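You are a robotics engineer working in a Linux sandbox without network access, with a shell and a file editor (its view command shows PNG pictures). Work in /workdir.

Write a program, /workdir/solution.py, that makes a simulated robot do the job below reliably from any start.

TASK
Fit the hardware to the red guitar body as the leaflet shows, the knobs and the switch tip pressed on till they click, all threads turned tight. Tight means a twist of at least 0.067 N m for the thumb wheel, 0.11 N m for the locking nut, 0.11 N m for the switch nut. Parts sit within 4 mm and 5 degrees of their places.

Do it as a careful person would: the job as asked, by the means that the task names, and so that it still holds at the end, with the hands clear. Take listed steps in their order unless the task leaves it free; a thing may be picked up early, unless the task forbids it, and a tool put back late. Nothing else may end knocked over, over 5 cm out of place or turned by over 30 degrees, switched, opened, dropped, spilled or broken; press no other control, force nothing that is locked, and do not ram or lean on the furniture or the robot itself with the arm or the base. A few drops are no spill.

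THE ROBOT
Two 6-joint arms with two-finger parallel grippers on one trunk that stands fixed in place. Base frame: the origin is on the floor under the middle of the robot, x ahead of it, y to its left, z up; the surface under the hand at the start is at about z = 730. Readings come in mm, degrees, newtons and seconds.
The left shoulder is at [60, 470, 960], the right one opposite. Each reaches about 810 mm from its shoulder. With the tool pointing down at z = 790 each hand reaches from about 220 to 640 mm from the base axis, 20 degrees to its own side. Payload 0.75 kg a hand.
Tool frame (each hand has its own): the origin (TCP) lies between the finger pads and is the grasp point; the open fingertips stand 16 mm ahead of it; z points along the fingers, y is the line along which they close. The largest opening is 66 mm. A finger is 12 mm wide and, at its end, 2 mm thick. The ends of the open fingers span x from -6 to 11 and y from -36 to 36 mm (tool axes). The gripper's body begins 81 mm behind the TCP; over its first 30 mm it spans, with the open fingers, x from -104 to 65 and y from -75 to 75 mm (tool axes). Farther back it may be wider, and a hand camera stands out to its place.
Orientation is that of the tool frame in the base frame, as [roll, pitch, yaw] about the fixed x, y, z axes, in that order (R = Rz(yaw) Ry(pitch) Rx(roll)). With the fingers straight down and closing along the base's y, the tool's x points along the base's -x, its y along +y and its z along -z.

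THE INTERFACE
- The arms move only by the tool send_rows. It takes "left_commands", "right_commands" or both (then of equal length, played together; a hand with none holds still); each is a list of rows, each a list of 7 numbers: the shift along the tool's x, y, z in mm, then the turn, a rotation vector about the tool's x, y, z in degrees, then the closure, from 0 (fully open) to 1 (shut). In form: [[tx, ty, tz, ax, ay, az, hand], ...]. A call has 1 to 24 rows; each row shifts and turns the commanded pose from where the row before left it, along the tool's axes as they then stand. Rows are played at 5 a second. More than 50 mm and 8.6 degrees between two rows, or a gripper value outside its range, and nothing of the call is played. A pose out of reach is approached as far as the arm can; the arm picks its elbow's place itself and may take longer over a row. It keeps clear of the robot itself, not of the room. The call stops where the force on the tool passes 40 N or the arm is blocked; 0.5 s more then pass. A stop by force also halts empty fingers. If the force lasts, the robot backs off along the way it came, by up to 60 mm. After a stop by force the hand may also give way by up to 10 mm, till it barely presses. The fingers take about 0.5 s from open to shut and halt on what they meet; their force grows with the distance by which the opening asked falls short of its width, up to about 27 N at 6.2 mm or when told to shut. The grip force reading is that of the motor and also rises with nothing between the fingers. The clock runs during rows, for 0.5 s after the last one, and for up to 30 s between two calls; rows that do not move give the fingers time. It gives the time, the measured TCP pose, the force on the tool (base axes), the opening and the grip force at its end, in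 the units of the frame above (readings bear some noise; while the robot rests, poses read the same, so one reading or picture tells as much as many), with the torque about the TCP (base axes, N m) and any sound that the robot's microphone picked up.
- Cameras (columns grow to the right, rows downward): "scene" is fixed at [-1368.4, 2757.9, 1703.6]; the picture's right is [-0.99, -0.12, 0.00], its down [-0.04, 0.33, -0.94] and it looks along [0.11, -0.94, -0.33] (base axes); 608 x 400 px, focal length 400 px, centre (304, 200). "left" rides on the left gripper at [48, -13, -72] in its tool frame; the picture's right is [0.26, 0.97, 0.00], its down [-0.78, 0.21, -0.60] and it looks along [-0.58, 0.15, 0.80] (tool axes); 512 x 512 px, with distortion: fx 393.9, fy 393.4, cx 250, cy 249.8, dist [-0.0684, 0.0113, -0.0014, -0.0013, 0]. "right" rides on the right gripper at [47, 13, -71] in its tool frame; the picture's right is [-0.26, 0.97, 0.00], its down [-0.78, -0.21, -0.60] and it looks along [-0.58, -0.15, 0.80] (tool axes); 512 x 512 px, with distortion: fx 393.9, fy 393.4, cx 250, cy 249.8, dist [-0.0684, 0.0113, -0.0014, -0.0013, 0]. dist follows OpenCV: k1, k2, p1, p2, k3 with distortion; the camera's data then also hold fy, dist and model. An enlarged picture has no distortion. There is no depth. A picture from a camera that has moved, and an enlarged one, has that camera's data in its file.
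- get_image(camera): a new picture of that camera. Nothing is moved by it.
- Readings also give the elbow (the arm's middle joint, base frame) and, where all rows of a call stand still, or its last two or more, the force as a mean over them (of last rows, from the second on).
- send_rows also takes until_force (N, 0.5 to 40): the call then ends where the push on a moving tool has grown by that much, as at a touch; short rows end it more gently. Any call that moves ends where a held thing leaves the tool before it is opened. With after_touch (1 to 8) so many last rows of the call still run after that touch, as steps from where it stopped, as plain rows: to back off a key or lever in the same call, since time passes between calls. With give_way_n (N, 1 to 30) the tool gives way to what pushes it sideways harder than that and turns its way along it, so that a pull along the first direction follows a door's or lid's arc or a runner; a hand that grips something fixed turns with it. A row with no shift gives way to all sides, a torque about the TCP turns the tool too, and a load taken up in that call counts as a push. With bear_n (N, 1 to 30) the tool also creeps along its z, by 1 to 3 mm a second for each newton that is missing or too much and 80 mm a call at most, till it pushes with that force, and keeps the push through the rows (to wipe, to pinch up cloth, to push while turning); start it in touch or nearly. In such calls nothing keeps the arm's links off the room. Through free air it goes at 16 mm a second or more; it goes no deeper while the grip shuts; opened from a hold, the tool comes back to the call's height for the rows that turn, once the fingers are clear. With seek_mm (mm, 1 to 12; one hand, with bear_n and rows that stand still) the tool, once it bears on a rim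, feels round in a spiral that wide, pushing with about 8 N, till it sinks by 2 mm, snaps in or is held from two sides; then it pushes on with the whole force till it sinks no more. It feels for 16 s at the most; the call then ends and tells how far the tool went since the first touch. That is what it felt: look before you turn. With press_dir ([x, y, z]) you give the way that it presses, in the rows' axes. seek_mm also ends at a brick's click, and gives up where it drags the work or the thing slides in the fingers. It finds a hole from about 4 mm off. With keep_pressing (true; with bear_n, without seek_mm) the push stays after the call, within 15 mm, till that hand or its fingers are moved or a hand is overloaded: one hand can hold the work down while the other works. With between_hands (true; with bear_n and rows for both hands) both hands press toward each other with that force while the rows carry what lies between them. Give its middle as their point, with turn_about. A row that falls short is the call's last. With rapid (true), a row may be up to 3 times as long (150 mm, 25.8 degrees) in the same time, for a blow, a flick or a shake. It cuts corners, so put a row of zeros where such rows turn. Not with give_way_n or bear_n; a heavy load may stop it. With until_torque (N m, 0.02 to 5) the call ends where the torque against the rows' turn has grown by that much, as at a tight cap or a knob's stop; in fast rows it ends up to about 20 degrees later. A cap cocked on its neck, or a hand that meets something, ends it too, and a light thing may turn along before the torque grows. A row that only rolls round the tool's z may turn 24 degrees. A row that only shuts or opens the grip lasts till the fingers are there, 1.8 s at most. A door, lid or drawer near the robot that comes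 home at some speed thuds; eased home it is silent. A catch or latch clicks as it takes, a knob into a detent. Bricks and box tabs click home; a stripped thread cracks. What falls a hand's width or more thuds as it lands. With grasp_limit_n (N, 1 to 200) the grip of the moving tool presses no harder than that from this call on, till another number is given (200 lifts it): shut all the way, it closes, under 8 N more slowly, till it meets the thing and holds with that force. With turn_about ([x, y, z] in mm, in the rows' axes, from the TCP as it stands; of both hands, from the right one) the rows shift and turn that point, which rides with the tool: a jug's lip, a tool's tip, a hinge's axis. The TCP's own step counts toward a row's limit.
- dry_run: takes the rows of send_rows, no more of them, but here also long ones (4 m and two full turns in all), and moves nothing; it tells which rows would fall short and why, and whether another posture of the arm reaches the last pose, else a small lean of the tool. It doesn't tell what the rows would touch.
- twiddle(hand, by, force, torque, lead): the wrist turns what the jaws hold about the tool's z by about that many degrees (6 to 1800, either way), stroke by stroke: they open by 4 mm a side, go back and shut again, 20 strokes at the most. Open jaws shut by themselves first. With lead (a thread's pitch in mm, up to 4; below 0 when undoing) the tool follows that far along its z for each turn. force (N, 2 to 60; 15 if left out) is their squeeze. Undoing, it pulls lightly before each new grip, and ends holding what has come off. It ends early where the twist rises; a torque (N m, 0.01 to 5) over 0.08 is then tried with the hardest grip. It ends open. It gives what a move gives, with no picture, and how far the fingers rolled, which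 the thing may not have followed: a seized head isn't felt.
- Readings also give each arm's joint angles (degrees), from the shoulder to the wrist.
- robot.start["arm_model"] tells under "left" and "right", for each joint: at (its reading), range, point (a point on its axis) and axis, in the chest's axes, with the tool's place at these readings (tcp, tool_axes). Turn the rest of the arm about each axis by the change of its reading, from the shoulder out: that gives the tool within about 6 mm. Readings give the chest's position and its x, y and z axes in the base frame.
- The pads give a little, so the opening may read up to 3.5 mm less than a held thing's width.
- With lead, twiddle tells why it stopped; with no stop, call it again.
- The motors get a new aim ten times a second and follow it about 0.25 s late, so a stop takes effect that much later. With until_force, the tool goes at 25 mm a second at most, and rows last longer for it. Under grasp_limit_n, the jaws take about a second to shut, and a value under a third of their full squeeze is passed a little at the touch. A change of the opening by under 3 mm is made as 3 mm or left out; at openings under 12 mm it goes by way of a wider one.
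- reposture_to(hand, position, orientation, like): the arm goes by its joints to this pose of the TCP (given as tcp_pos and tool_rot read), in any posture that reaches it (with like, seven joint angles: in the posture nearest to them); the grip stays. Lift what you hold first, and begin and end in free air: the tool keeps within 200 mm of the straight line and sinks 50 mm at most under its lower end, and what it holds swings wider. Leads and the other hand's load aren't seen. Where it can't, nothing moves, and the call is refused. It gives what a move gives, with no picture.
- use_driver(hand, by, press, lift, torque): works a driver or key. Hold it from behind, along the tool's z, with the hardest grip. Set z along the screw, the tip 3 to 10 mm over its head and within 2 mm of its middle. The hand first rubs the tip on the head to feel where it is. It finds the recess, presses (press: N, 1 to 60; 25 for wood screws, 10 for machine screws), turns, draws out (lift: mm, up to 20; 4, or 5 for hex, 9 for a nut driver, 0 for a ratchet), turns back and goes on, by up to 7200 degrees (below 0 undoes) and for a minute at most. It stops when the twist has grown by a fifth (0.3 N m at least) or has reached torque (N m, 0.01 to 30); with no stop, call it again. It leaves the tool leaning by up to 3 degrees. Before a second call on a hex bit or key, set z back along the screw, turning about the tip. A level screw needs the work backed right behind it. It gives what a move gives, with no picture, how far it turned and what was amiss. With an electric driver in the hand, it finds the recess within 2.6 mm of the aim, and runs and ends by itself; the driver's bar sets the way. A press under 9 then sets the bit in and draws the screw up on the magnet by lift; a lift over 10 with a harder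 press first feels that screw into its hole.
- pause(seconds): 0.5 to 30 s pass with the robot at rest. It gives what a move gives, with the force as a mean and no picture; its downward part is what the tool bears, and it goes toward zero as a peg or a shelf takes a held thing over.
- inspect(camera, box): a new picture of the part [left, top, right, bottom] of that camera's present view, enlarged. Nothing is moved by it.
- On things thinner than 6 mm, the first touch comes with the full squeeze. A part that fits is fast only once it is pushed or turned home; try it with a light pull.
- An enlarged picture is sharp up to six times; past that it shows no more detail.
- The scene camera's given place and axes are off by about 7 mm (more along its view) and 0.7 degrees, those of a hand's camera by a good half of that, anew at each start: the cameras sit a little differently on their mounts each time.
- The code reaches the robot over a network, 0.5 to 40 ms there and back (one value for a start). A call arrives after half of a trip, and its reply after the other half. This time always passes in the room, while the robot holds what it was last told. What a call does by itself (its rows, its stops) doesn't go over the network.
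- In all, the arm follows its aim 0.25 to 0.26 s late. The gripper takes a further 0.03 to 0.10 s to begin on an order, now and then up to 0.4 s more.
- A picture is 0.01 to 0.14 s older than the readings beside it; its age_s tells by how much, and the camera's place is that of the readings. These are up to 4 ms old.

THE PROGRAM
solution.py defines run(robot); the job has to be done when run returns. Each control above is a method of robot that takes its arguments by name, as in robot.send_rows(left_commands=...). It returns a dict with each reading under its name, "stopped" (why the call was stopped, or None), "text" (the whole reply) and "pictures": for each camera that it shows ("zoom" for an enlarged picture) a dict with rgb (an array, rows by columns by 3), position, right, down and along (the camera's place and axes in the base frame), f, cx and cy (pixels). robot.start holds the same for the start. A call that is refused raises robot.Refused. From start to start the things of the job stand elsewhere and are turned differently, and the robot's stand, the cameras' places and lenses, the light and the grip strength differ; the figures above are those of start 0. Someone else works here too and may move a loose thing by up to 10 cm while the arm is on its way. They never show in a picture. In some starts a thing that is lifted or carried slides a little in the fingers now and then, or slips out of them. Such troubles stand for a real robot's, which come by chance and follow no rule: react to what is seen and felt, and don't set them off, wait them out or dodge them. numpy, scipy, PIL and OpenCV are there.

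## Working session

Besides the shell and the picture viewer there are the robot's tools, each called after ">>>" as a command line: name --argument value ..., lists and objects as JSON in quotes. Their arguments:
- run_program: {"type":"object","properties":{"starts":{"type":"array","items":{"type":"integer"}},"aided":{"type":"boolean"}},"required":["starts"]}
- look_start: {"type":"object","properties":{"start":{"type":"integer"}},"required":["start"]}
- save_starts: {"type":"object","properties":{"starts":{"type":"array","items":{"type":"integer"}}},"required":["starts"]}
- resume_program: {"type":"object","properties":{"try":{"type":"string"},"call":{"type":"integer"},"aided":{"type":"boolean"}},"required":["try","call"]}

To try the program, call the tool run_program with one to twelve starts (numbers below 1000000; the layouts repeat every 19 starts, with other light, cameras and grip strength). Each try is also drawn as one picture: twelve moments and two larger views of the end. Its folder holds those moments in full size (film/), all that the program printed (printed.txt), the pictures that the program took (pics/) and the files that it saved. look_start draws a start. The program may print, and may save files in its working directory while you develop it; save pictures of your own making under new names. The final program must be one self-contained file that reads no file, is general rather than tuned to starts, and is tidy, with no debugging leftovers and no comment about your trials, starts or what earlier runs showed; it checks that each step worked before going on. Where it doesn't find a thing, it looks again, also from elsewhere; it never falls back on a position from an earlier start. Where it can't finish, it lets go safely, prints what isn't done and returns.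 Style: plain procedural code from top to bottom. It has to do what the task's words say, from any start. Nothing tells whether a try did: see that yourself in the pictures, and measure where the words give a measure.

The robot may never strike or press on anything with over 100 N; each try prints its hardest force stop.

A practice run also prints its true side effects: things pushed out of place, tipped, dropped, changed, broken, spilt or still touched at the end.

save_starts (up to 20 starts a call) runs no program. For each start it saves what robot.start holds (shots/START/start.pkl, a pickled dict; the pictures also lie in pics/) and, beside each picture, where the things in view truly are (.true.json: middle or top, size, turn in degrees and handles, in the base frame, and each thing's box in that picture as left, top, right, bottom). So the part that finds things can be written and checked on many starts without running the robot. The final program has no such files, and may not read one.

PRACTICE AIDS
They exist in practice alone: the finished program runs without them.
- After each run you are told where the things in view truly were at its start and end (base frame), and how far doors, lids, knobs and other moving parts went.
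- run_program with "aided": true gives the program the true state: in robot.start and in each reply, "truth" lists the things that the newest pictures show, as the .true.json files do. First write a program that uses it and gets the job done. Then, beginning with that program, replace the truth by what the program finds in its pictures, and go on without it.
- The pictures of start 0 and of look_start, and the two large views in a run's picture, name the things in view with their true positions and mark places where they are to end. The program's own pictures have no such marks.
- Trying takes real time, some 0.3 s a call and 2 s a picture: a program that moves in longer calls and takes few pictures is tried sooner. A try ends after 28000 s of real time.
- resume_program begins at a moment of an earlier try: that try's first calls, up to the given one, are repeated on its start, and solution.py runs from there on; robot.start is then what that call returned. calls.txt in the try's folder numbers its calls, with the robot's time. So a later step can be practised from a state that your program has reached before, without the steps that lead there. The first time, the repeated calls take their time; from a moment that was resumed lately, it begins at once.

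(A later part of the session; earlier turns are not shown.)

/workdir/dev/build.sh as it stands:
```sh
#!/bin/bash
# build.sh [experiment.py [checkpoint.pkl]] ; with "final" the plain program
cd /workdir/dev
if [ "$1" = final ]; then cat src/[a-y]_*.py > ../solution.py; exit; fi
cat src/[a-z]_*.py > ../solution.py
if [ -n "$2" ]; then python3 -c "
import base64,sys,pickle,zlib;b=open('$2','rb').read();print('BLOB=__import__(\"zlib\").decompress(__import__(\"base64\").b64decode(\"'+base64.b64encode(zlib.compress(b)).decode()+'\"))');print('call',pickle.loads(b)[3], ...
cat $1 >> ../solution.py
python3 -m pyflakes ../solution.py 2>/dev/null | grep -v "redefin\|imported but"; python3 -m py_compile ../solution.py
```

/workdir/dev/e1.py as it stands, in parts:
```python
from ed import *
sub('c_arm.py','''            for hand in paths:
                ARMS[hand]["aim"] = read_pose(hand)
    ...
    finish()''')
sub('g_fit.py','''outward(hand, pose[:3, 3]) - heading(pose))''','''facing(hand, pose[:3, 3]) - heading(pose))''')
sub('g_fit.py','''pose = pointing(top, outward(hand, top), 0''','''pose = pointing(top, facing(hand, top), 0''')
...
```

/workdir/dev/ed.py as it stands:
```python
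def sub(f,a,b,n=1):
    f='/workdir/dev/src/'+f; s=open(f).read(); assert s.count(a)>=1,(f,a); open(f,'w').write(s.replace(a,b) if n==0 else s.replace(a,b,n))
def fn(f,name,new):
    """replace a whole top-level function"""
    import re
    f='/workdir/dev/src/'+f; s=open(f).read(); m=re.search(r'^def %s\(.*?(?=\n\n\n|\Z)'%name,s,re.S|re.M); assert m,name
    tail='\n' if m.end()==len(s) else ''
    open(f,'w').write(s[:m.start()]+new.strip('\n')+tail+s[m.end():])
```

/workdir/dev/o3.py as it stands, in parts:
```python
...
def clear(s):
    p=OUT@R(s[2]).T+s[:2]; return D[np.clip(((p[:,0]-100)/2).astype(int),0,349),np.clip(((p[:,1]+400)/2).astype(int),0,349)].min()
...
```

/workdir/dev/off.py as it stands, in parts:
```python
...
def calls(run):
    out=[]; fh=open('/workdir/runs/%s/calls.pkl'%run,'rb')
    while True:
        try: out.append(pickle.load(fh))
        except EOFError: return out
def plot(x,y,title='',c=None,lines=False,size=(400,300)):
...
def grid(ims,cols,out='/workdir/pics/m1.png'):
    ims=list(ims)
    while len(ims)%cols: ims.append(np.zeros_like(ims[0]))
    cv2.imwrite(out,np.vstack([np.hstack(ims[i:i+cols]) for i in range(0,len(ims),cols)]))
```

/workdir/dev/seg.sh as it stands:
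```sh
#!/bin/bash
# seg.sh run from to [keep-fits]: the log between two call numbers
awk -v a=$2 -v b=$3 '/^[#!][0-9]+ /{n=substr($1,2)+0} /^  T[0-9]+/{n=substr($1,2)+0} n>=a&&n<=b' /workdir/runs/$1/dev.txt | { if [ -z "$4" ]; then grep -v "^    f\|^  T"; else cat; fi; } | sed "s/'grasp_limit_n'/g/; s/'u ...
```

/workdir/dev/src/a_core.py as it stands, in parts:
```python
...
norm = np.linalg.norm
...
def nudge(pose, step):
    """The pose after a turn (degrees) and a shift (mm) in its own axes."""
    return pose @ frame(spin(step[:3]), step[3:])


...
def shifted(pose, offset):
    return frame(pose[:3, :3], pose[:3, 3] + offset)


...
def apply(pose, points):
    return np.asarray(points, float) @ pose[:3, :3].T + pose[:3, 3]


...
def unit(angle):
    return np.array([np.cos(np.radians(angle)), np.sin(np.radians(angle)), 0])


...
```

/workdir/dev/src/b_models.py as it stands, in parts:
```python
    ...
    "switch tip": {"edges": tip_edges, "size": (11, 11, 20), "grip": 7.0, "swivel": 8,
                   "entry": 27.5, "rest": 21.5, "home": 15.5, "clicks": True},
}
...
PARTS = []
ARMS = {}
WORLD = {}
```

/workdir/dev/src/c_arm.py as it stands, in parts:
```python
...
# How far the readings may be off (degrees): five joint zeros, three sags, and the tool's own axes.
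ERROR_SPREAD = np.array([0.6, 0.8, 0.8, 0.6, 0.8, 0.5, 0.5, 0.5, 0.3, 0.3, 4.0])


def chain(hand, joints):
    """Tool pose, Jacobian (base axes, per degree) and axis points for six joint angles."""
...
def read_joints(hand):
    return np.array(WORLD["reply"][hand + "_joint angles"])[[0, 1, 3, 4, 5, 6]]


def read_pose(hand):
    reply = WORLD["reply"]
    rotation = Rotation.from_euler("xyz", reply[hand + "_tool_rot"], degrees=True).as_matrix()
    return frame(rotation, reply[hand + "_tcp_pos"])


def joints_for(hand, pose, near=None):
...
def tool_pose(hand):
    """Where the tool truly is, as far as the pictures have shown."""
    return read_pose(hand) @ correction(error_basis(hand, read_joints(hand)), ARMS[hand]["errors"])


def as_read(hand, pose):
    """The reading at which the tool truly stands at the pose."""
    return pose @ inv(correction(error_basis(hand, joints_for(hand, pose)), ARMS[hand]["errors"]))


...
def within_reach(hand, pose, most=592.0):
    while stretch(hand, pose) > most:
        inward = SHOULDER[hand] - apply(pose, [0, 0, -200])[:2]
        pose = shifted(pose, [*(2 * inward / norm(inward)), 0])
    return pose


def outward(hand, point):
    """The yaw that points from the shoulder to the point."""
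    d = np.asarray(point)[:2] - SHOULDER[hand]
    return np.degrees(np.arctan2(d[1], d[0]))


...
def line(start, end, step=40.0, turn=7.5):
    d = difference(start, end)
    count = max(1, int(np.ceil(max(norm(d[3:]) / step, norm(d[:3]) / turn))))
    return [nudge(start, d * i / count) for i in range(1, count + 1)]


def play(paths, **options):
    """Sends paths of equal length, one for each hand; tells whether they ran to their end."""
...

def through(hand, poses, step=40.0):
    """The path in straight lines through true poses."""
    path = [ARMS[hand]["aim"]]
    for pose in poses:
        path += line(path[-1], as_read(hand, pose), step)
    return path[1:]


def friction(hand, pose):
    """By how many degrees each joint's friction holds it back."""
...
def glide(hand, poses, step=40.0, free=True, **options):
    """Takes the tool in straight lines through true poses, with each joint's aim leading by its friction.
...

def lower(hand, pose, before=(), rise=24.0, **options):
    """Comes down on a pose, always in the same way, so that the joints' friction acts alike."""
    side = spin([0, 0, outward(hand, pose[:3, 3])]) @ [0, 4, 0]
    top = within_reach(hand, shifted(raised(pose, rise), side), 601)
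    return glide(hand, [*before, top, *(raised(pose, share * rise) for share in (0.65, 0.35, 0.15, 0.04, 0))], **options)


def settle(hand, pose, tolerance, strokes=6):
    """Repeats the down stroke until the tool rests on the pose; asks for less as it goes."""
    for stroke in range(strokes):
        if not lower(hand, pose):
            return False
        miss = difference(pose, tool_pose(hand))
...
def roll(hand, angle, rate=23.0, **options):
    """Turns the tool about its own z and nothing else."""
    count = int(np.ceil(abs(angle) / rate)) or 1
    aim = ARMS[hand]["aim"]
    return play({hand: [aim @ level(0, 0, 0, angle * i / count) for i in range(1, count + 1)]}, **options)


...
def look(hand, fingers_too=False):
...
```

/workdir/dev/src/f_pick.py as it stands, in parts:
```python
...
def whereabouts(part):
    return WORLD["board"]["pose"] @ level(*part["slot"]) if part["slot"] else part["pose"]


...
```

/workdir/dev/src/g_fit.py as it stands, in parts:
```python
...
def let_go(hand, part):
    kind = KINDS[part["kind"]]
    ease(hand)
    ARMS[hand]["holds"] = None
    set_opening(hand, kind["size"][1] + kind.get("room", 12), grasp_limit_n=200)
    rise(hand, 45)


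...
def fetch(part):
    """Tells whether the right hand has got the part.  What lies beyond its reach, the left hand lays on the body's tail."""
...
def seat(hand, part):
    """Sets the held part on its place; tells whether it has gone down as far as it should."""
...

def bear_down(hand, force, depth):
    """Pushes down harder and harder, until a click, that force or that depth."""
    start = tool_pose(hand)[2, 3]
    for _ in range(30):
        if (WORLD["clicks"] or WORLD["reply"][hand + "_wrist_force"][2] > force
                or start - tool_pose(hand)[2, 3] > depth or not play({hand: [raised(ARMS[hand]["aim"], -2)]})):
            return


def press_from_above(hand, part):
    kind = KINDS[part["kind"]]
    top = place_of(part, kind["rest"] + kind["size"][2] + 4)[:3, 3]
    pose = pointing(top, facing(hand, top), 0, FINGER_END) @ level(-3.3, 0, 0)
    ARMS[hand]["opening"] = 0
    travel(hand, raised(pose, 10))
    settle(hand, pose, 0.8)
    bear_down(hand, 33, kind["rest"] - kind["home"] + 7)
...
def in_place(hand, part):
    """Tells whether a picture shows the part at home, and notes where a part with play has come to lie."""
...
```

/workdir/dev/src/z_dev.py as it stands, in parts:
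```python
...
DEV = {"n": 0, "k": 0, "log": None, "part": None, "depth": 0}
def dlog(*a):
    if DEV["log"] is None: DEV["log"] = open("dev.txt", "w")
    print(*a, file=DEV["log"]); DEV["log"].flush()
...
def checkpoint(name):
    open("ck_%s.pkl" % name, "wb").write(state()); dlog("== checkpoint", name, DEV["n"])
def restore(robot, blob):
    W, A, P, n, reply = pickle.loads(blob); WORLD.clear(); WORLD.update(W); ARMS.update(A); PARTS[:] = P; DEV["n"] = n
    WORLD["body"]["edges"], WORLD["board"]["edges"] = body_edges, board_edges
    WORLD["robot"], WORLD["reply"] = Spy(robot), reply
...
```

```bash
cd /workdir/dev; cat > x25.py <<'E'
def run(robot):
    restore(robot, BLOB)
    part=PARTS[16]; DEV["part"]=part; part["pose"]=whereabouts(part)
    if fetch(part) and seat("right",part):
        checkpoint("seated")
        bear_down("right",20,9); look("right")
        for a in (15,15,15,-60,-15,-15):
            if WORLD["clicks"]: break
            roll("right",a,5); dlog("rolled",a); look("right")
        let_go("right",part); in_place("right",part)
E
./build.sh x25.py ../runs/050_start14/ck_i16.pkl
```

```text
call 1153
```

>>> resume_program --try "050_start14" --call 1153 --aided true

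```text
start 14: the program ran to its end; ended at 1919 s after 68 calls; force stops 0; side effects: none; picture: runs/052_start14/film.png
truly, at the start (base frame, mm): open-coil pickup middle [506.0, 263.0, 742.0], turned -91.0 degrees; pickup ring middle [665.0, -342.0, 749.0], turned -87.0 degrees; covered pickup middle [475.0, 334.0, 742.0], turned -107.0 degrees; pickup ring middle [670.0, -442.0, 749.0], turned -87.0 degrees; guitar bridge middle [642.0, 250.0, 736.0], turned -88.0 degrees; tailpiece middle [641.0, 298.0, 737.0], turned -81.0 degrees; thumb wheel middle [513.0, -317.0, 749.0], turned -87.0 degrees; locking nut middle [519.0, -429.0, 746.0], turned -87.0 degrees; thumb wheel middle [516.0, -373.0, 749.0], turned -87.0 degrees; locking nut middle [523.0, -485.0, 746.0], turned -87.0 degrees; volume knob middle [453.0, -321.0, 747.0], turned -87.0 degrees; volume knob middle [460.0, -432.0, 747.0], turned -87.0 degrees; tone knob middle [456.0, -376.0, 747.0], turned -87.0 degrees; tone knob middle [463.0, -488.0, 747.0], turned -87.0 degrees; switch nut middle [578.0, -397.0, 751.0], turned -87.0 degrees; switch tip middle [581.0, -462.0, 749.0], turned -87.0 degrees
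truly, at the end (base frame, mm): open-coil pickup middle [371.0, -89.0, 777.0], turned -77.0 degrees; pickup ring middle [371.0, -89.0, 782.0], turned -76.0 degrees; covered pickup middle [393.0, -178.0, 777.0], turned -75.0 degrees; pickup ring middle [392.0, -178.0, 782.0], turned -76.0 degrees; guitar bridge middle [361.0, -45.0, 795.0], turned -76.0 degrees; tailpiece middle [350.0, -1.0, 790.0], turned -76.0 degrees; switch washer middle [307.0, -174.0, 778.0], turned -58.0 degrees; thumb wheel middle [325.0, -55.0, 785.0], turned -46.0 degrees; volume knob middle [269.0, -56.0, 788.0], turned -68.0 degrees; switch nut middle [308.0, -173.0, 783.0], turned -56.0 degrees; switch tip middle [307.0, -173.0, 803.0], turned -35.0 degrees; guitar body middle [369.0, -81.0, 769.0], turned -76.0 degrees; valve middle [453.0, 475.0, 779.0], turned -90.0 degrees; valve holder middle [453.0, 475.0, 739.0], turned -90.0 degrees; scrap tray middle [583.0, 460.0, 746.0], turned -90.0 degrees; parts board middle [576.0, -397.0, 740.0], turned -87.0 degrees
```

```bash
cd /workdir/dev; W=130 ./seg.sh 052_start14 1169 1230 | head -80; grep "^  T" ../runs/052_start14/dev.txt
```

```text
 in tool [ 7.27 0.12 24. ] [ 1.16 -0.03 -57.29]
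= pick right switch tip -> True calls 1153-1169 t=1834 cpu 0.4
#1170 1838s r [304.6 -166.7 895.7] F[-0.7 -2.2 1.2] o9.3/32.7 
 in tool [ 7.44 0.11 23.99] [ 0.59 -0. -57.3 ]
#1172 1841s r [306.6 -160.5 859.4] F[0.5 1.2 3.2] o9.3/32.8 
 in tool [ 7.39 0.01 23.99] [ 0.51 0.01 -57.3 ]
#1174 1843s r [307.1 -161.1 838.3] F[-0.1 -0.5 2.1] o9.3/32.7 
#1175 1845s r [307.4 -159.1 833.9] F[-0.8 1.4 2.6] o9.3/32.8 
#1176 1847s r [308.2 -160.5 834.8] F[0.5 1.2 3.1] o9.3/32.6 
#1177 1849s r [307.0 -161.7 835.7] F[0.8 0.5 3.8] o9.3/33.4 
#1178 1852s r [307.2 -160.4 833.5] F[0.0 0.0 2.5] o9.3/32.7 
 over [-0.1 0.52 29.63] [ 0.1 -0.14 57.3 ]
#1179 1852s r [307.4 -160.0 832.7] F[-2.5 -2.2 11.1] o9.6/32.8 
 down [ 0.18 0.92 28.81] [ 0.02 -0.21 57.3 ]
#1180 1855s r [306.2 -160.5 855.8] F[0.3 0.6 -4.0] o9.3/33.0 
#1181 1857s r [306.5 -160.2 860.5] F[-0.2 0.2 2.8] o9.3/32.9 
 in tool [ 7.63 -0. 23.99] [ -0.32 0.03 -57.3 ]
#1183 1859s r [306.5 -160.8 840.0] F[0.8 0.8 3.4] o9.3/33.3 
#1184 1861s r [307.6 -161.3 835.0] F[1.2 1.4 2.8] o9.3/32.7 
 over [ 0.25 -0.27 31.06] [ 0.07 -0.22 57.3 ]
#1185 1862s r [307.1 -161.2 832.7] F[-0.4 0.1 7.3] o9.3/33.2 
#1186 1863s r [307.1 -161.0 832.3] F[-1.7 -0.4 9.6] o9.3/33.1 
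 down [-0.31 0.2 28.38] [ 0.09 -0.24 57.3 ]
#1187 1865s r [304.8 -162.6 857.3] F[1.0 -1.1 -4.6] o9.3/33.0 
#1188 1868s r [306.7 -160.6 858.4] F[-2.0 -1.5 1.2] o9.3/33.6 
 in tool [ 8.09 0.06 23.98] [ -2.21 0.03 -57.26]
#1190 1870s r [307.3 -158.6 840.4] F[0.1 0.3 3.2] o9.3/33.5 
#1191 1872s r [306.9 -162.0 835.5] F[0.3 0.4 2.4] o9.3/33.1 
#1192 1874s r [308.8 -162.9 833.9] F[0.3 -0.7 1.6] o9.3/33.1 
#1193 1876s r [306.9 -159.5 837.7] F[1.3 0.7 3.3] o9.3/33.1 
#1194 1878s r [307.9 -161.2 834.1] F[1.2 1.7 3.3] o9.3/33.0 
 over [ 0.8 0.42 29.38] [-0.14 0.08 57.3 ]
#1195 1879s r [308.2 -160.8 833.3] F[-2.1 -2.4 10.0] o9.3/33.1 
 down [ 1.16 0.82 28.55] [-0.22 0. 57.3 ]
#1196 1882s r [307.3 -161.5 856.5] F[0.2 0.1 -5.9] o9.3/32.9 
#1197 1884s r [306.4 -161.3 861.2] F[0.4 0.8 3.3] o9.3/33.0 
 in tool [ 8.26 0.06 23.97] [ -2.9 0.05 -57.23]
#1199 1886s r [306.2 -161.5 840.3] F[0.8 1.7 3.5] o9.3/33.3 
#1200 1888s r [306.5 -161.7 834.8] F[1.4 0.6 3.3] o9.3/32.6 
#1201 1890s r [305.8 -162.0 835.2] F[-0.7 0.1 2.9] o9.3/33.2 
#1202 1892s r [305.4 -161.5 834.8] F[0.2 1.0 2.0] o9.3/33.1 
#1203 1895s r [307.0 -164.7 835.2] F[0.1 0.4 2.5] o9.3/32.6 
#1204 1897s r [306.9 -162.3 836.0] F[0.7 1.1 3.4] o9.3/33.0 
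 over [-0.78 -0.17 31. ] [ 0.18 -0.27 57.3 ]
#1205 1898s r [307.1 -162.3 832.8] F[-0.2 -0.4 3.5] o9.3/33.3 
#1206 1899s r [306.8 -162.4 831.2] F[0.6 -0.6 6.3] o9.3/33.1 
#1207 1900s r [306.9 -162.3 828.8] F[-0.1 -0.6 7.5] o9.3/32.6 
#1208 1901s r [307.0 -162.4 827.8] F[-1.7 -2.7 10.6] o9.3/33.1 
 down [-0.88 -0.08 22.84] [-0.12 -0.21 57.3 ]
= seat right switch tip -> True calls 1169-1208 t=1901 cpu 1.2
== checkpoint seated 1208
#1209 1901s r [307.6 -161.9 827.1] F[-1.2 -1.7 11.8] o9.6/33.6 
#1210 1902s r [307.6 -161.7 826.5] F[-3.8 -4.8 17.3] o9.6/33.0 
!1211 1903s r [307.5 -162.0 822.3] F[-1.8 -1.0 11.3] o9.6/32.9 {'heard': 'snap'}
#1213 1904s r [307.4 -162.2 822.7] F[-2.9 -2.6 -5.8] o9.6/33.2 
#1214 1904s {g: 200} r [307.4 -161.8 822.8] F[-0.9 -0.1 0.2] o22.7/0.1 
#1215 1907s r [305.2 -161.9 865.5] F[0.5 1.3 -6.0] o22.7/0.1 
#1216 1910s r [284.5 -181.3 892.3] F[0.6 0.4 3.1] o65.6/0.0 
#1218 1914s r [297.8 -197.5 907.0] F[0.7 0.5 3.2] o65.6/0.0 
#1220 1919s r [266.4 -163.2 906.8] F[0.9 0.0 3.3] o65.6/0.0 
= in_place right switch tip -> True calls 1215-1221 t=1919 cpu 0.5
  T1156 [580.0, -462.0, 749.0] y-86.0 t0 |
  T1158 [580.0, -462.0, 749.0] y-86.0 t0 |
  T1165 [580.0, -462.0, 749.0] y-86.0 t0 |
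  T1169 [579.0, -462.0, 782.0] y-87.0 t1 |
  T1171 [307.0, -179.0, 877.0] y-36.0 t2 |
  T1173 [307.0, -173.0, 841.0] y-36.0 t1 |
  T1182 [308.0, -173.0, 842.0] y-35.0 t2 |
  T1189 [308.0, -172.0, 839.0] y-35.0 t2 |
  T1198 [307.0, -173.0, 842.0] y-35.0 t2 |
  T1212 [307.0, -173.0, 803.0] y-35.0 t5 |
  T1217 [307.0, -173.0, 803.0] y-35.0 t2 |
  T1219
  T1221 [307.0, -173.0, 803.0] y-35.0 t2 |
```

```bash
cd /workdir/dev; cat off.py | head -60
```

```text
# offline helpers: load the sources and a saved view
import glob,pickle,cv2,numpy as np
src="".join(open(f).read() for f in sorted(glob.glob('/workdir/dev/src/[a-y]_*.py')))
dlog=print; exec(src)
np.set_printoptions(precision=2,suppress=True,linewidth=200)
def load(path):
    v,png,st=pickle.load(open(path,'rb'))
    if v['mask'].shape!=(512,512): v['mask']=cv2.imdecode(v['mask'],0)
    v['rgb']=cv2.imdecode(png,1); v['image']=cv2.GaussianBlur(np.float32(v['rgb']),(0,0),0.8)
    W,A,P,n,reply=pickle.loads(st); WORLD.clear(); WORLD.update(W); ARMS.update(A); PARTS[:]=P
    WORLD['body']['edges'],WORLD['board']['edges']=body_edges,board_edges; WORLD['reply']=reply
    return v
def draw(view,model,pose,scale=1,box=None):
    C=inv(pose)@view['camera']; E=model(C[:3,3]); E=E[in_sight(view,C,E[:,:3])]
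    im=np.ascontiguousarray(view['rgb'][:,:,::-1]); x0=y0=0
    if box is not None: x0,y0,x1,y1=box; im=im[y0:y1,x0:x1]
    im=cv2.resize(im,None,fx=scale,fy=scale,interpolation=cv2.INTER_CUBIC)
    if len(E):
        u,n=edge_normals(view,C,E); d,ok=nearest_edges(view,E,u,n,2); ok&=np.abs(d)<1.2
        for q,k in zip((u-[x0,y0]+.5)*scale-.5,ok): cv2.circle(im,(int(q[0]*16),int(q[1]*16)),16,(0,220,0) if k else (255,0,255),-1,cv2.LINE_AA,4)
    return im
def calls(run):
    out=[]; fh=open('/workdir/runs/%s/calls.pkl'%run,'rb')
    while True:
        try: out.append(pickle.load(fh))
        except EOFError: return out
def plot(x,y,title='',c=None,lines=False,size=(400,300)):
    im=np.full((size[1],size[0],3),255,np.uint8); x,y=np.asarray(x,float),np.asarray(y,float)
    lo=np.array([x.min(),y.min()]); sp=np.array([np.ptp(x),np.ptp(y)])+1e-9
    f=lambda a,b:(int(35+(a-lo[0])/sp[0]*(size[0]-45)),int(size[1]-20-(b-lo[1])/sp[1]*(size[1]-40)))
    for k in (0,1):
        st=10**np.floor(np.log10(sp[k]/3)); st*=1 if sp[k]/st<8 else 2 if sp[k]/st<16 else 5
        for t in np.arange(np.ceil(lo[k]/st),(lo[k]+sp[k])/st)*st:
            p=f(t,lo[1]) if k==0 else f(lo[0],t); q=f(t,lo[1]+sp[1]) if k==0 else f(lo[0]+sp[0],t)
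            cv2.line(im,p,q,(220,)*3); cv2.putText(im,'%g'%round(t,4),(p[0]-8,p[1]+14) if k==0 else (1,p[1]+4),0,.35,(0,0,0))
    c=np.arange(len(x)) if c is None else np.asarray(c,float); col=cv2.applyColorMap(np.uint8(255*(c-c.min())/(np.ptp(c)+1e-9))[:,None],cv2.COLORMAP_JET)[:,0]
    for i in range(len(x)):
        cv2.circle(im,f(x[i],y[i]),2,tuple(map(int,col[i])),-1)
        if lines and i: cv2.line(im,f(x[i-1],y[i-1]),f(x[i],y[i]),(150,)*3)
    cv2.putText(im,title,(40,13),0,.45,(0,0,0)); return im
def grid(ims,cols,out='/workdir/pics/m1.png'):
    ims=list(ims)
    while len(ims)%cols: ims.append(np.zeros_like(ims[0]))
    cv2.imwrite(out,np.vstack([np.hstack(ims[i:i+cols]) for i in range(0,len(ims),cols)]))
```

```bash
cd /workdir/dev; cat > t20.py <<'E'
from off import *
import os,sys
X=[];Y=[];tag=[]
for st in (0,1,2,3,6,10,11,14,15,17,18):
    run='050_start%d'%st
    C=calls(run); vs=sorted(int(os.path.basename(p)[1:5]) for p in glob.glob('../runs/%s/v*.pkl'%run))
    ck=pickle.loads(open('../runs/%s/ck_i12.pkl'%run,'rb').read()); W,A,P,n0,reply=ck
    WORLD.clear(); WORLD.update(W); ARMS.update(A); aim=A['right']['aim']; prev=None
    x=[];y=[]
    for n,name,kw,r in C:
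        if n<=n0 or 'right_commands' not in kw: continue
        WORLD['reply']=r
        for row in kw['right_commands']: aim=nudge(aim,np.r_[row[3:6],row[:3]])
        if r['stopped']: aim=read_pose('right')
        q=joints_for('right',read_pose('right')); qa=joints_for('right',aim); J=chain('right',q)[1]
        tau=J[:3].T@np.array(r['right_moment'])+J[3:].T@np.array(r['right_wrist_force'])*57.296/1000
        cur=(qa-q,tau,q)
        if prev is not None and len(kw['right_commands'])==1 and abs(np.linalg.norm(kw['right_commands'][0][:3])-2)<.01 and 'heard' not in r:
            x.append(cur[0]-prev[0]); y.append(cur[1]-prev[1])
            if st==14 and 1189<=n<=1206: print(n,cur[0]-A['right']['lag'],cur[1],r['right_wrist_force'])
        prev=cur
    x,y=np.array(x),np.array(y)
    print(st,len(x),'K Nm/deg',-(x.sum(0)*y.sum(0))/(x.sum(0)**2),-(x*y).sum(0)/(x*x).sum(0),'sum dq',x.sum(0))
E
python3 t20.py
```

```text
0 14 K Nm/deg [69.06  4.42 -1.23  2.31  2.28 -0.22] [ 1.22  4.2   2.53  1.4   1.66 -0.11] sum dq [ 0.02  2.43  0.5   0.14 -2.25  0.33]
1 24 K Nm/deg [ 3.18  5.02 10.47  8.85  1.97  0.37] [ 4.63  4.91 -1.86 -0.2   1.61  0.29] sum dq [ 0.32  3.2   0.3   0.05 -2.14  0.47]
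2 14 K Nm/deg [-55.67   4.27  -5.15  -0.76   2.39  -0.87] [ 2.82  4.35 -3.96 -0.01  2.28  0.07] sum dq [-0.01  2.53  0.51 -0.13 -2.64  0.05]
3 16 K Nm/deg [ 7.3   4.48  0.83 -4.21  1.89  0.08] [-8.44  4.57 -2.82  0.86  1.84  0.17] sum dq [ 0.09  3.32  0.34 -0.06 -3.19  0.5 ]
6 13 K Nm/deg [ 11.12   4.89   7.42 -10.54   1.4    0.75] [ 1.6   5.35  8.87 -0.26  1.18  0.21] sum dq [ 0.11  2.15  0.36 -0.06 -1.69  0.05]
10 13 K Nm/deg [-8.69  4.39  0.52 -2.61  1.97  0.46] [ 2.28  4.4   0.2  -0.43  1.64 -0.15] sum dq [ 0.07  2.66  0.3   0.09 -2.48  0.04]
11 15 K Nm/deg [71.06  5.13  2.42 -0.31  2.51  1.26] [-4.7   5.29 -0.5   1.33  1.82  0.07] sum dq [-0.01  2.46  0.34  0.19 -1.96  0.07]
1189 [ 0.52  1.75  0.29 -0.24 -0.62  0.69] [ 0.37 -4.82 -2.33  0.17  0.46 -0.01] [-1.6, -0.6, 13.6]
1190 [ 0.52  2.02  0.25 -0.23 -0.65  0.68] [ 0.27 -6.09 -2.31  0.12  0.93 -0.02] [-2.9, -2.7, 17.8]
1191 [ 0.51  2.27  0.22 -0.23 -0.68  0.88] [ 0.25 -8.28 -3.25  0.05  1.13 -0.07] [-3.5, -3.7, 23.9]
1192 [ 0.51  2.5   0.32 -0.21 -1.01  0.86] [-0.06 -8.12 -2.21 -0.06  1.7  -0.05] [-4.8, -6.5, 24.5]
1198 [ 0.44  0.94  0.65  0.06 -0.77  0.33] [-0.2  -1.42 -1.3  -0.08 -0.16 -0.  ] [1.4, 0.9, 3.6]
1199 [ 0.39  1.12  0.39  0.07 -0.69  0.18] [ 0.25 -1.39 -1.09  0.05 -0.04 -0.03] [0.2, 1.1, 3.7]
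1200 [ 0.39  1.32  0.51  0.09 -0.9   0.15] [-0.11 -3.17 -2.04 -0.02  0.04 -0.01] [0.6, 0.2, 8.5]
1201 [ 0.4   1.55  0.59  0.11 -0.82  0.25] [ 0.19 -4.18 -2.52  0.12  0.15 -0.02] [-0.2, 0.4, 11.3]
1202 [ 0.39  1.81  0.62  0.13 -0.91  0.22] [-0.13 -6.2  -3.47  0.03  0.33 -0.02] [-0.1, -0.8, 16.9]
1203 [ 0.4   2.08  0.61  0.14 -0.97  0.22] [-0.02 -6.86 -2.79  0.05  1.   -0.  ] [-2.5, -3.3, 19.7]
1204 [ 0.4   2.31  0.7   0.16 -1.19  0.3 ] [ 0.06 -9.51 -4.01  0.1   1.32 -0.02] [-3.3, -4.1, 27.2]
1205 [ 0.4   2.58  0.72  0.17 -1.39  0.38] [  0.15 -11.56  -4.75   0.07   1.61  -0.07] [-4.4, -5.3, 33.0]
1206 [ 0.4   2.85  0.74  0.2  -1.58  0.35] [ -0.23 -12.78  -4.71  -0.     2.12  -0.05] [-5.2, -7.8, 37.1]
14 75 K Nm/deg [7.08 5.67 7.57 1.55 1.93 0.84] [ 1.68  5.16  1.95  0.06  1.31 -0.01] sum dq [ 0.43 11.52  2.23  0.74 -7.74  0.62]
15 29 K Nm/deg [ 5.25  4.53 16.91 -0.46  2.24  0.15] [ 2.19  4.49 -2.11 -0.14  1.84  0.09] sum dq [ 0.24  4.33  0.2  -0.58 -2.23  1.12]
17 14 K Nm/deg [50.67  4.88  4.17  0.89  2.49  0.83] [ 2.8   5.03 -1.16  0.62  1.77  0.07] sum dq [ 0.01  2.53  0.32  0.12 -1.53 -0.11]
18 11 K Nm/deg [10.    6.09 19.91  5.8   0.61  0.25] [-8.07  5.83  1.91  2.27  1.19  0.22] sum dq [ 0.09  2.06  0.27  0.03 -1.68  0.37]
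```

```bash
cd /workdir/dev; cat > t21.py <<'E'
from off import *
import os,sys
ims=[]
for st in (14,1):
    run='050_start%d'%st
    C=calls(run)
    W,A,P,n0,reply=pickle.loads(open('../runs/%s/ck_i12.pkl'%run,'rb').read())
    WORLD.clear(); WORLD.update(W); ARMS.update(A); aim=A['right']['aim']
    x=[];y=[];c=[]
    for n,name,kw,r in C:
        if n<=n0 or 'right_commands' not in kw: continue
        WORLD['reply']=r
        for row in kw['right_commands']: aim=nudge(aim,np.r_[row[3:6],row[:3]])
        if r['stopped']: aim=read_pose('right')
        q=joints_for('right',read_pose('right')); qa=joints_for('right',aim); J=chain('right',q)[1]
        tau=J[:3].T@np.array(r['right_moment'])+J[3:].T@np.array(r['right_wrist_force'])*57.296/1000
        if r['right_tcp_pos'][1]>-200 and r['right_tcp_pos'][2]<850: x.append(qa-q); y.append(tau); c.append(n)
    x,y=np.array(x),np.array(y)
    ims+=[plot(x[:,i],y[:,i],'%d j%d'%(st,i+1),c) for i in range(6)]
grid(ims,4)
E
python3 t21.py
```

```text
(no output)
```

View /workdir/pics/m1.png

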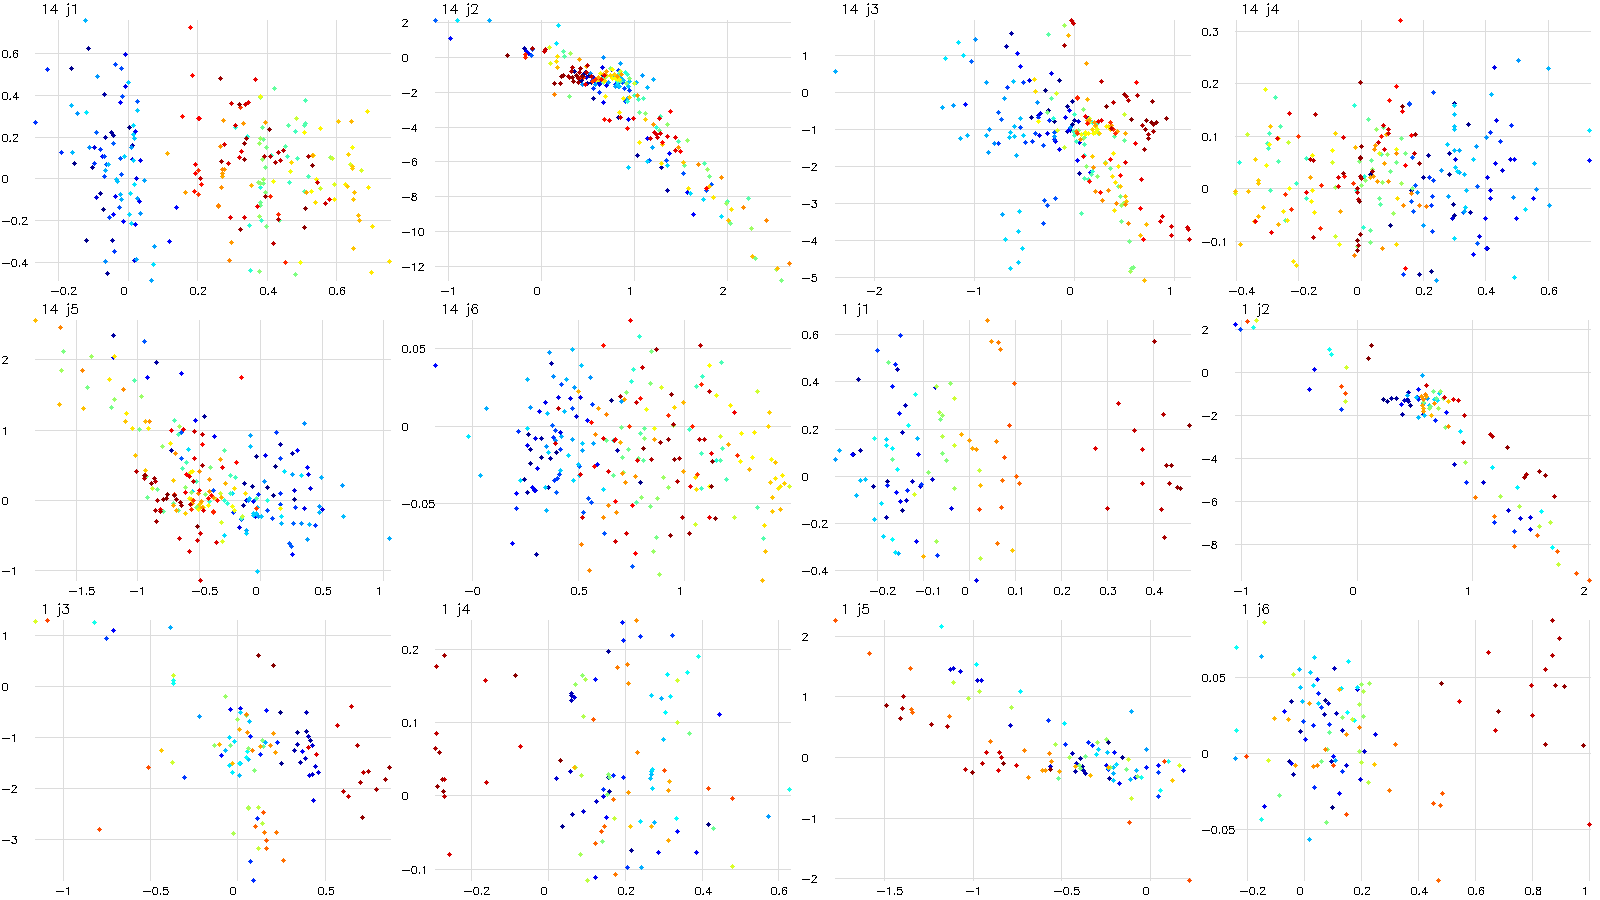

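```bash
cd /workdir/dev; W=150 ./seg.sh 052_start14 1153 1169 1 | head -50; W=150 ./seg.sh 050_start12 1 3000 | grep -n "checkpoint i16"; python3 - <<'E'
from off import *
for n,name,kw,r in calls('052_start14'):
    if 1154<=n<=1166 and name=='send_rows': print(n,np.array(r['right_joint angles'])[[0,1,3,4,5,6]],r['right_tool_rot'],len(kw['right_commands']))
E
```

```text
#1154 1814s r [586.4 -457.7 810.2] F[-1.8 -0.3 2.7] o33.0/0.1 
#1155 1815s r [586.3 -457.7 810.0] F[-1.0 1.1 1.6] o33.0/0.0 
 T1156 [580.0 -462.0 749.0] y-86.0 t0 |
 f1156 board 84 0.87 [ 0.18 -0.14 -0.13 0.15 -0.38 -0.74] [ 567.94 -407.41 735.31] 2.7
 f1156 tip 47 0.77 [ 0.01 0.01 -0. -0.01 -0.13 0. ] [ 570.94 -472.47 734.71] -0.2
 f1156 tip 47 0.79 [ 0.01 0.01 -0. -2.99 -0.14 0. ] [ 570.96 -472.48 734.71] -0.2
 f1156 tip 47 0.17 [ 0. -0. -0. 0.5 0.27 -0. ] [ 575.42 -482.08 734.71] -0.2
 f1156 tip 47 0.81 [ 0. 0. -0. -0.65 -0.01 2. ] [ 570.31 -472.34 736.71] -0.2
 f1156 tip 47 0.77 [ 0. 0. -0. -3.58 -0.03 1.74] [ 570.37 -472.36 736.45] -0.2
 f1156 tip 47 0.17 [ 0. 0. -0. 0.51 0.19 -0.04] [ 575.43 -482.17 734.67] -0.2
#1157 1817s r [583.1 -464.7 767.7] F[-2.1 0.3 2.5] o33.0/0.1 
 T1158 [580.0 -462.0 749.0] y-86.0 t0 |
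 f1158 tip 45 0.53 [ 0.01 0.01 -0. 0.25 0.06 0. ] [ 571.21 -472.41 734.71] -0.2
 f1158 tip 44 0.70 [ 0. 0. -0. -1.07 0.01 2.58] [ 569.89 -472.46 737.29] -0.2
#1159 1819s r [585.1 -461.6 766.1] F[1.2 0.0 1.7] o33.0/0.0 
#1160 1821s r [579.7 -465.4 760.4] F[-1.3 -0.4 3.0] o33.0/0.0 
#1161 1823s r [584.3 -464.5 765.5] F[1.6 0.6 2.3] o33.0/0.0 
#1162 1826s r [581.0 -463.6 764.6] F[1.9 0.5 3.0] o33.0/0.0 
#1163 1828s r [578.7 -464.5 760.0] F[-6.6 0.4 2.3] o33.0/0.0 
#1164 1830s r [585.7 -464.8 765.2] F[-3.3 -0.2 2.0] o33.0/0.1 
 T1165 [580.0 -462.0 749.0] y-86.0 t0 |
 f1165 tip 44 0.73 [ 0.01 -0. -0. -0.22 0.18 0. ] [ 569.67 -472.28 737.29] -0.2
 f1165 tip 44 0.75 [ 0. -0. -0. -0.23 0.19 0.02] [ 569.66 -472.27 737.31] -0.2
#1166 1831s r [586.9 -464.6 765.6] F[-1.0 0.2 -0.3] o33.0/0.0 
#1167 1832s {g: 200} r [586.6 -464.5 765.7] F[-3.3 0.4 -0.5] o9.3/32.9 
#1168 1834s r [586.1 -463.6 799.3] F[0.4 -0.6 -4.8] o9.3/33.3 
 T1169 [579.0 -462.0 782.0] y-87.0 t1 |
 f1169 tip 29 1.00 [-0.03 -1.16 0. -1.04 0.12 0. ] [ 569.4 -472.35 771.14] -0.5
 in tool [ 7.27 0.12 24. ] [ 1.16 -0.03 -57.29]
= pick right switch tip -> True calls 1153-1169 t=1834 cpu 0.4
1237:== checkpoint i16 1164
1154 [-0.7 42.9 72.8  6.1 62.1 -1.2] [174.5, 2.2, 177.6] 24
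1155 [-0.7 42.9 72.8  6.1 62.1 -1.2] [174.5, 2.2, 177.6] 1
1157 [-0.7 46.5 74.9  4.2 56.4 -0.1] [176.4, 2.2, 177.0] 8
1159 [-0.5 46.5 75.2  4.4 55.2  0. ] [176.2, 3.1, 177.0] 8
1160 [-0.8 46.8 76.   4.2 55.1 -0.2] [176.5, 2.1, 177.0] 8
1161 [-0.9 46.8 74.7  4.7 55.9 -0.7] [176.0, 2.5, 177.2] 8
1162 [-0.6 46.3 76.1  4.3 54.9 -0.1] [176.4, 2.7, 177.0] 8
1163 [-0.8 46.8 76.   4.6 55.3 -0.5] [176.2, 1.8, 177.0] 8
1164 [-0.8 47.1 74.3  4.2 56.1 -0.4] [176.4, 2.5, 177.2] 8
1166 [-0.7 47.1 74.3  4.2 55.8 -0.3] [176.4, 2.8, 177.1] 1
```

```bash
cd /workdir/dev; cp -r src src_1; cat > e2.py <<'E'
from ed import *
fn('c_arm.py','lower','''
def lower(hand, pose, before=(), rise=24.0, **options):
    """Comes down on a pose, always in the same way, so that the joints' friction acts alike.

    With the wrist at the shoulder's height the elbow would stand still, so there it comes in at a slant.
    """
    yaw = outward(hand, pose[:3, 3])
    slant = np.interp(apply(pose, [0, 0, -200])[2], [970, 1030], [0.3, 0]) * unit(yaw) + [0, 0, 1]
    top = shifted(pose, rise * slant + 4 * unit(yaw + 90))
    way = [top, *(shifted(pose, share * rise * slant) for share in (0.65, 0.35, 0.15, 0.04))]
    return glide(hand, [*before, *(within_reach(hand, p, 601) for p in way), pose], **options)
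''')
sub('c_arm.py','''def through(hand, poses, step=40.0):
    """The path in straight lines through true poses."""
    path = [ARMS[hand]["aim"]]
    for pose in poses:
        path += line(path[-1], as_read(hand, pose), step)
    return path[1:]


''','')
sub('c_arm.py','''0.3, 0.3, 4.0])
''','''0.3, 0.3, 4.0])
STIFFNESS = np.array([5.0, 5, 5, 2, 2, 2])  # of the joints, in N m per degree
''')
fn('g_fit.py','bear_down','''
def bear_down(hand, force, depth):
    """Pushes harder and harder, until a click, that force or that depth.

    Each joint is given just its share of a push straight down: a push from the side would jam the part.
    """
    start = tool_pose(hand)[2, 3]
    for push in np.minimum(np.arange(11, force + 10, 3), force):
        if WORLD["clicks"] or start - tool_pose(hand)[2, 3] > depth:
            return
        reply, aim = WORLD["reply"], ARMS[hand]["aim"]
        excess = np.r_[reply[hand + "_moment"], np.degrees(np.subtract(reply[hand + "_wrist_force"], [0, 0, push])) / 1000]
        turn = chain(hand, read_joints(hand))[1].T @ excess / STIFFNESS
        if not play({hand: [chain(hand, joints_for(hand, aim) + np.clip(turn, -0.5, 0.5))[0]]}):
            return
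''')
sub('b_models.py','"entry": 27.5, "rest": 21.5','"entry": 29, "rest": 21.5')
E
python3 e2.py; python3 summ.py 050
```

```text
050_start0 2:brg[pick-258 pick-268] 
050_start1 12:vol[press+955] 
050_start10  
050_start11 6:opu[seat-765] 10:ring[seat-1047 again+1052] 
050_start12 6:opu[pick-666] 16:tip FAIL[press+1237 press+1249 fasten-1249 find-1259] 
050_start14 3:tail[pick-377] 5:lnut[pick-554 again+556 find+558] 16:tip FAIL[press+1208 press+1221 fasten-1221 find+1231 press+1280 press+1299 fasten-1299 find+1309 pick-1312 find+1322 press+1378 press+1392 fasten-1392 find-1402] 
050_start15 14:tone[press+1077] ['R1189']
050_start17 3:tail[seat-464] 5:lnut[pick-624 again+626 find+628] 12:vol[pick-1074 again+1076 find+1078] 
050_start18 0:whl[pick-103 find+107] 6:opu[seat-918] 
050_start2 3:tail[pick-329 SLIP346 put_down-346] 
050_start3  
050_start6  
```

```bash
cd /workdir/dev; s(){ echo "== $1"; W=120 ./seg.sh $1 $2 $3 | grep -v "^#" ; }; s 050_start11 640 830 | head -70; s 050_start18 780 990 | head -60
```

```text
== 050_start11
 in tool [ 1.91 0. 31.81] [ 0.64 0.07 -57.3 ]
= pick left open-coil pickup -> True calls 636-648 t=1068 cpu 0.4
 in tool [ 1.86 -0.01 31.8 ] [ 0.65 0.12 -57.3 ]
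 over [ 4.76 161.89 6.21] [-0.35 -0.04 57.3 ]
 down [ 4.24 161.29 -0.05] [-0.22 -0.04 57.3 ]
= put_down left open-coil pickup -> True calls 648-657 t=1081 cpu 0.2
 in tool [ 7.38 0. 34.13] [-10.86 -0.04 -56.26]
= pick right open-coil pickup -> True calls 658-669 t=1101 cpu 0.5
 in tool [ 7.38 0. 34.13] [-10.86 -0.04 -56.26]
 in tool [ 7.38 0. 34.13] [-10.86 -0.04 -56.26]
 over [-0.39 0.6 4.21] [-0.1 0.03 57.3 ]
 down [ 2.91 -0.1 -2.67] [-0.53 -0.23 57.3 ]
 in tool [ 7.38 0. 34.13] [-10.86 -0.04 -56.26]
 in tool [ 7.38 0. 34.13] [-10.86 -0.04 -56.26]
 over [-0.19 -0.26 1.87] [ 0.18 0.31 57.3 ]
 down [ 2.96 -0.21 -3.09] [-0.25 0.03 57.3 ]
 in tool [ 7.38 0. 34.13] [-10.86 -0.04 -56.26]
 in tool [ 7.38 0. 34.13] [-10.86 -0.04 -56.26]
 over [1.04 0.09 2.97] [ 0.01 0.24 57.3 ]
 down [ 3. 0.4 -2.67] [-0.41 -0.13 57.3 ]
 in tool [ 7.38 0. 34.13] [-10.86 -0.04 -56.26]
 in tool [ 7.38 0. 34.13] [-10.86 -0.04 -56.26]
 over [-0.26 -0.41 3.99] [-0.09 0.04 57.3 ]
 down [ 1.14 0.03 -2.93] [-0.41 -0.03 57.3 ]
 in tool [ 7.38 0. 34.13] [-10.86 -0.04 -56.26]
 in tool [ 7.38 0. 34.13] [-10.86 -0.04 -56.26]
 over [-0.71 0.11 2.89] [ 0.24 0.2 57.3 ]
 down [ 1.71 0.75 -3.16] [-0.17 0.03 57.3 ]
 in tool [ 7.38 0. 34.13] [-10.86 -0.04 -56.26]
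 in tool [ 7.38 0. 34.13] [-10.86 -0.04 -56.26]
 over [ 0.32 -1.26 2.15] [ 0.07 0.02 57.3 ]
 down [ 2.94 -0.24 -2.9 ] [-0.55 -0.34 57.3 ]
 in tool [ 7.38 0. 34.13] [-10.86 -0.04 -56.26]
 in tool [ 7.38 0. 34.13] [-10.86 -0.04 -56.26]
 over [1.54 1.01 3.38] [-0.09 0.02 57.3 ]
 down [ 2.99 0.99 -2.66] [-0.61 -0.15 57.3 ]
 in tool [ 7.38 0. 34.13] [-10.86 -0.04 -56.26]
 in tool [ 7.38 0. 34.13] [-10.86 -0.04 -56.26]
 over [-1.78 -0.77 3.54] [-0.17 -0.05 57.3 ]
 down [-0.64 -0.64 -2.59] [-0.49 -0.23 57.3 ]
 in tool [ 7.38 0. 34.13] [-10.86 -0.04 -56.26]
= seat right open-coil pickup -> False calls 669-765 t=1233 cpu 2.4
 in tool [ 7.38 0. 34.13] [-10.86 -0.04 -56.26]
 over [ 5.97 163.4 10.17] [-0.32 -0.22 57.3 ]
 down [ 6.67 164.43 3.66] [-0.55 -0.57 57.29]
= put_down right open-coil pickup -> True calls 765-776 t=1248 cpu 0.2
 in tool [ 5.43 -0.1 32.68] [-10.86 0.18 -56.26]
= pick right open-coil pickup -> True calls 776-787 t=1261 cpu 0.4
 in tool [ 5.49 -0.17 32.65] [-10.88 0.36 -56.26]
 in tool [ 5.49 -0.22 32.64] [-10.87 0.5 -56.26]
 over [-0.21 -0.29 3.05] [-0.33 -0.01 57.3 ]
 down [ 1.07 0.52 -14.05] [-0.46 -0.27 57.3 ]
 in tool [ 5.53 -0.26 32.62] [-11.03 0.58 -56.23]
= seat right open-coil pickup -> True calls 787-803 t=1280 cpu 0.3
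= fasten right open-coil pickup -> True calls 803-806 t=1285 cpu 0.0
= in_place right open-coil pickup -> True calls 806-808 t=1288 cpu 0.1
= install open-coil pickup -> True calls 633-808 t=1288 cpu 5.0
== checkpoint i7 808
= find_part covered pickup -> True calls 808-811 t=1295 cpu 0.4
 in tool [ 2.91 -0.12 32.17] [ -0.07 0.05 -57.3 ]
= pick left covered pickup -> True calls 811-824 t=1314 cpu 0.4
 in tool [ 2.81 -0.19 32.23] [ -0.05 0.2 -57.3 ]
 over [ 5.57 254.62 6.73] [ 0. -0.36 57.3 ]
== 050_start18
 down [ 3.97 162.77 -0.79] [ 0.05 -0.13 57.3 ]
= put_down left open-coil pickup -> True calls 774-784 t=1292 cpu 0.1
 in tool [ 3.19 -0.31 31.27] [ -8.73 0.34 -56.63]
= pick right open-coil pickup -> True calls 785-801 t=1322 cpu 0.5
 in tool [ 3.3 -0.36 31.18] [ -8.77 0.52 -56.62]
 in tool [ 3.37 -0.39 31.11] [ -8.82 0.63 -56.61]
 over [-2.39 -1.59 1.95] [ 0.01 -0.22 57.3 ]
 down [-1.91 -1.22 -1.34] [-0.18 -0.32 57.3 ]
 in tool [ 3.83 -0.38 30.97] [ -9.84 0.72 -56.44]
 in tool [ 3.91 -0.38 30.91] [ -9.96 0.75 -56.42]
 over [-1.6 -1.6 1.62] [-0.16 -0.23 57.3 ]
 down [-1.3 -1.63 -1.26] [-0.25 -0.33 57.3 ]
 in tool [ 4.48 -0.34 30.75] [-11.25 0.76 -56.18]
 in tool [ 4.48 -0.32 30.7 ] [-11.23 0.73 -56.18]
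 over [-2.27 -1.11 0.25] [ 0.03 -0.11 57.3 ]
 down [-2.19 -1.31 -1.33] [-0.04 0. 57.3 ]
 in tool [ 5. -0.26 30.57] [-12.4 0.66 -55.94]
 in tool [ 5.05 -0.23 30.54] [-12.46 0.58 -55.93]
 over [-2.67 -1.54 2.55] [-0.11 -0.17 57.3 ]
 down [-1.88 -1.26 -1.13] [-0.29 -0.17 57.3 ]
 in tool [ 5.64 -0.15 30.4 ] [-13.9 0.45 -55.59]
 in tool [ 5.68 -0.11 30.38] [-13.99 0.33 -55.57]
 over [-2.49 -0.94 2. ] [ 0.07 0.01 57.3 ]
 down [ 0.76 -0.51 -7.12] [-0.39 -0.25 57.3 ]
 in tool [ 9.31 0.13 29.3 ] [-23.69 -0.38 -52.17]
 in tool [ 9.29 0.16 29.31] [-23.65 -0.53 -52.19]
 over [-2.26 -0.25 1.69] [ 0.03 -0.44 57.3 ]
 down [-0.87 -0.76 -1.84] [-0.23 -0.5 57.3 ]
 in tool [ 9.37 0.19 29.28] [-23.85 -0.6 -52.1 ]
 in tool [ 9.35 0.22 29.28] [-23.85 -0.64 -52.1 ]
 over [-0.24 0.79 1.23] [ 0.23 -0.06 57.3 ]
 down [ 1.11 2.01 -1.38] [-0.16 -0.4 57.3 ]
 in tool [ 9.29 0.19 29.34] [-23.84 -0.72 -52.1 ]
 in tool [ 9.37 0.22 29.29] [-24. -0.71 -52.03]
 over [-3.8 -1.55 2.6 ] [ 0.01 -0.24 57.3 ]
 down [-1.28 -0.68 -3.06] [-0.51 -0.39 57.3 ]
 in tool [10.87 0.13 28.48] [-28.75 -0.6 -49.56]
= seat right open-coil pickup -> False calls 801-918 t=1508 cpu 2.4
 in tool [11. 0.11 28.42] [-28.89 -0.56 -49.48]
 over [ 2.45 160.72 4.1 ] [ 0.11 -0.06 57.3 ]
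 down [ 2.71 161.17 0.51] [-0.02 -0.19 57.3 ]
= put_down right open-coil pickup -> True calls 918-928 t=1521 cpu 0.2
 in tool [ 5.86 -0.23 33.78] [ -9.18 0.46 -56.56]
= pick right open-coil pickup -> True calls 928-943 t=1543 cpu 0.5
 in tool [ 5.92 -0.27 33.78] [ -9.24 0.49 -56.55]
 in tool [ 6.02 -0.25 33.73] [ -9.38 0.6 -56.52]
 over [-1.37 -1.01 2.38] [-0.19 -0.4 57.3 ]
 down [ -0.91 -0.45 -13.97] [-0.31 -0.55 57.3 ]
 in tool [ 6.06 -0.26 33.67] [ -9.4 0.72 -56.52]
= seat right open-coil pickup -> True calls 943-963 t=1572 cpu 0.4
= fasten right open-coil pickup -> True calls 963-966 t=1576 cpu 0.0
= in_place right open-coil pickup -> True calls 966-968 t=1579 cpu 0.1
= install open-coil pickup -> True calls 759-968 t=1579 cpu 5.0
== checkpoint i7 968
= find_part covered pickup -> True calls 968-971 t=1586 cpu 0.4
 in tool [ 2.31 -0.03 31.53] [ 0.46 0.1 -57.3 ]
= pick left covered pickup -> True calls 971-981 t=1599 cpu 0.4
 in tool [ 2.19 -0.06 31.51] [ 0.5 0.2 -57.3]
 over [ 5.31 254.04 6.25] [-0.12 -0.2 57.3 ]
```

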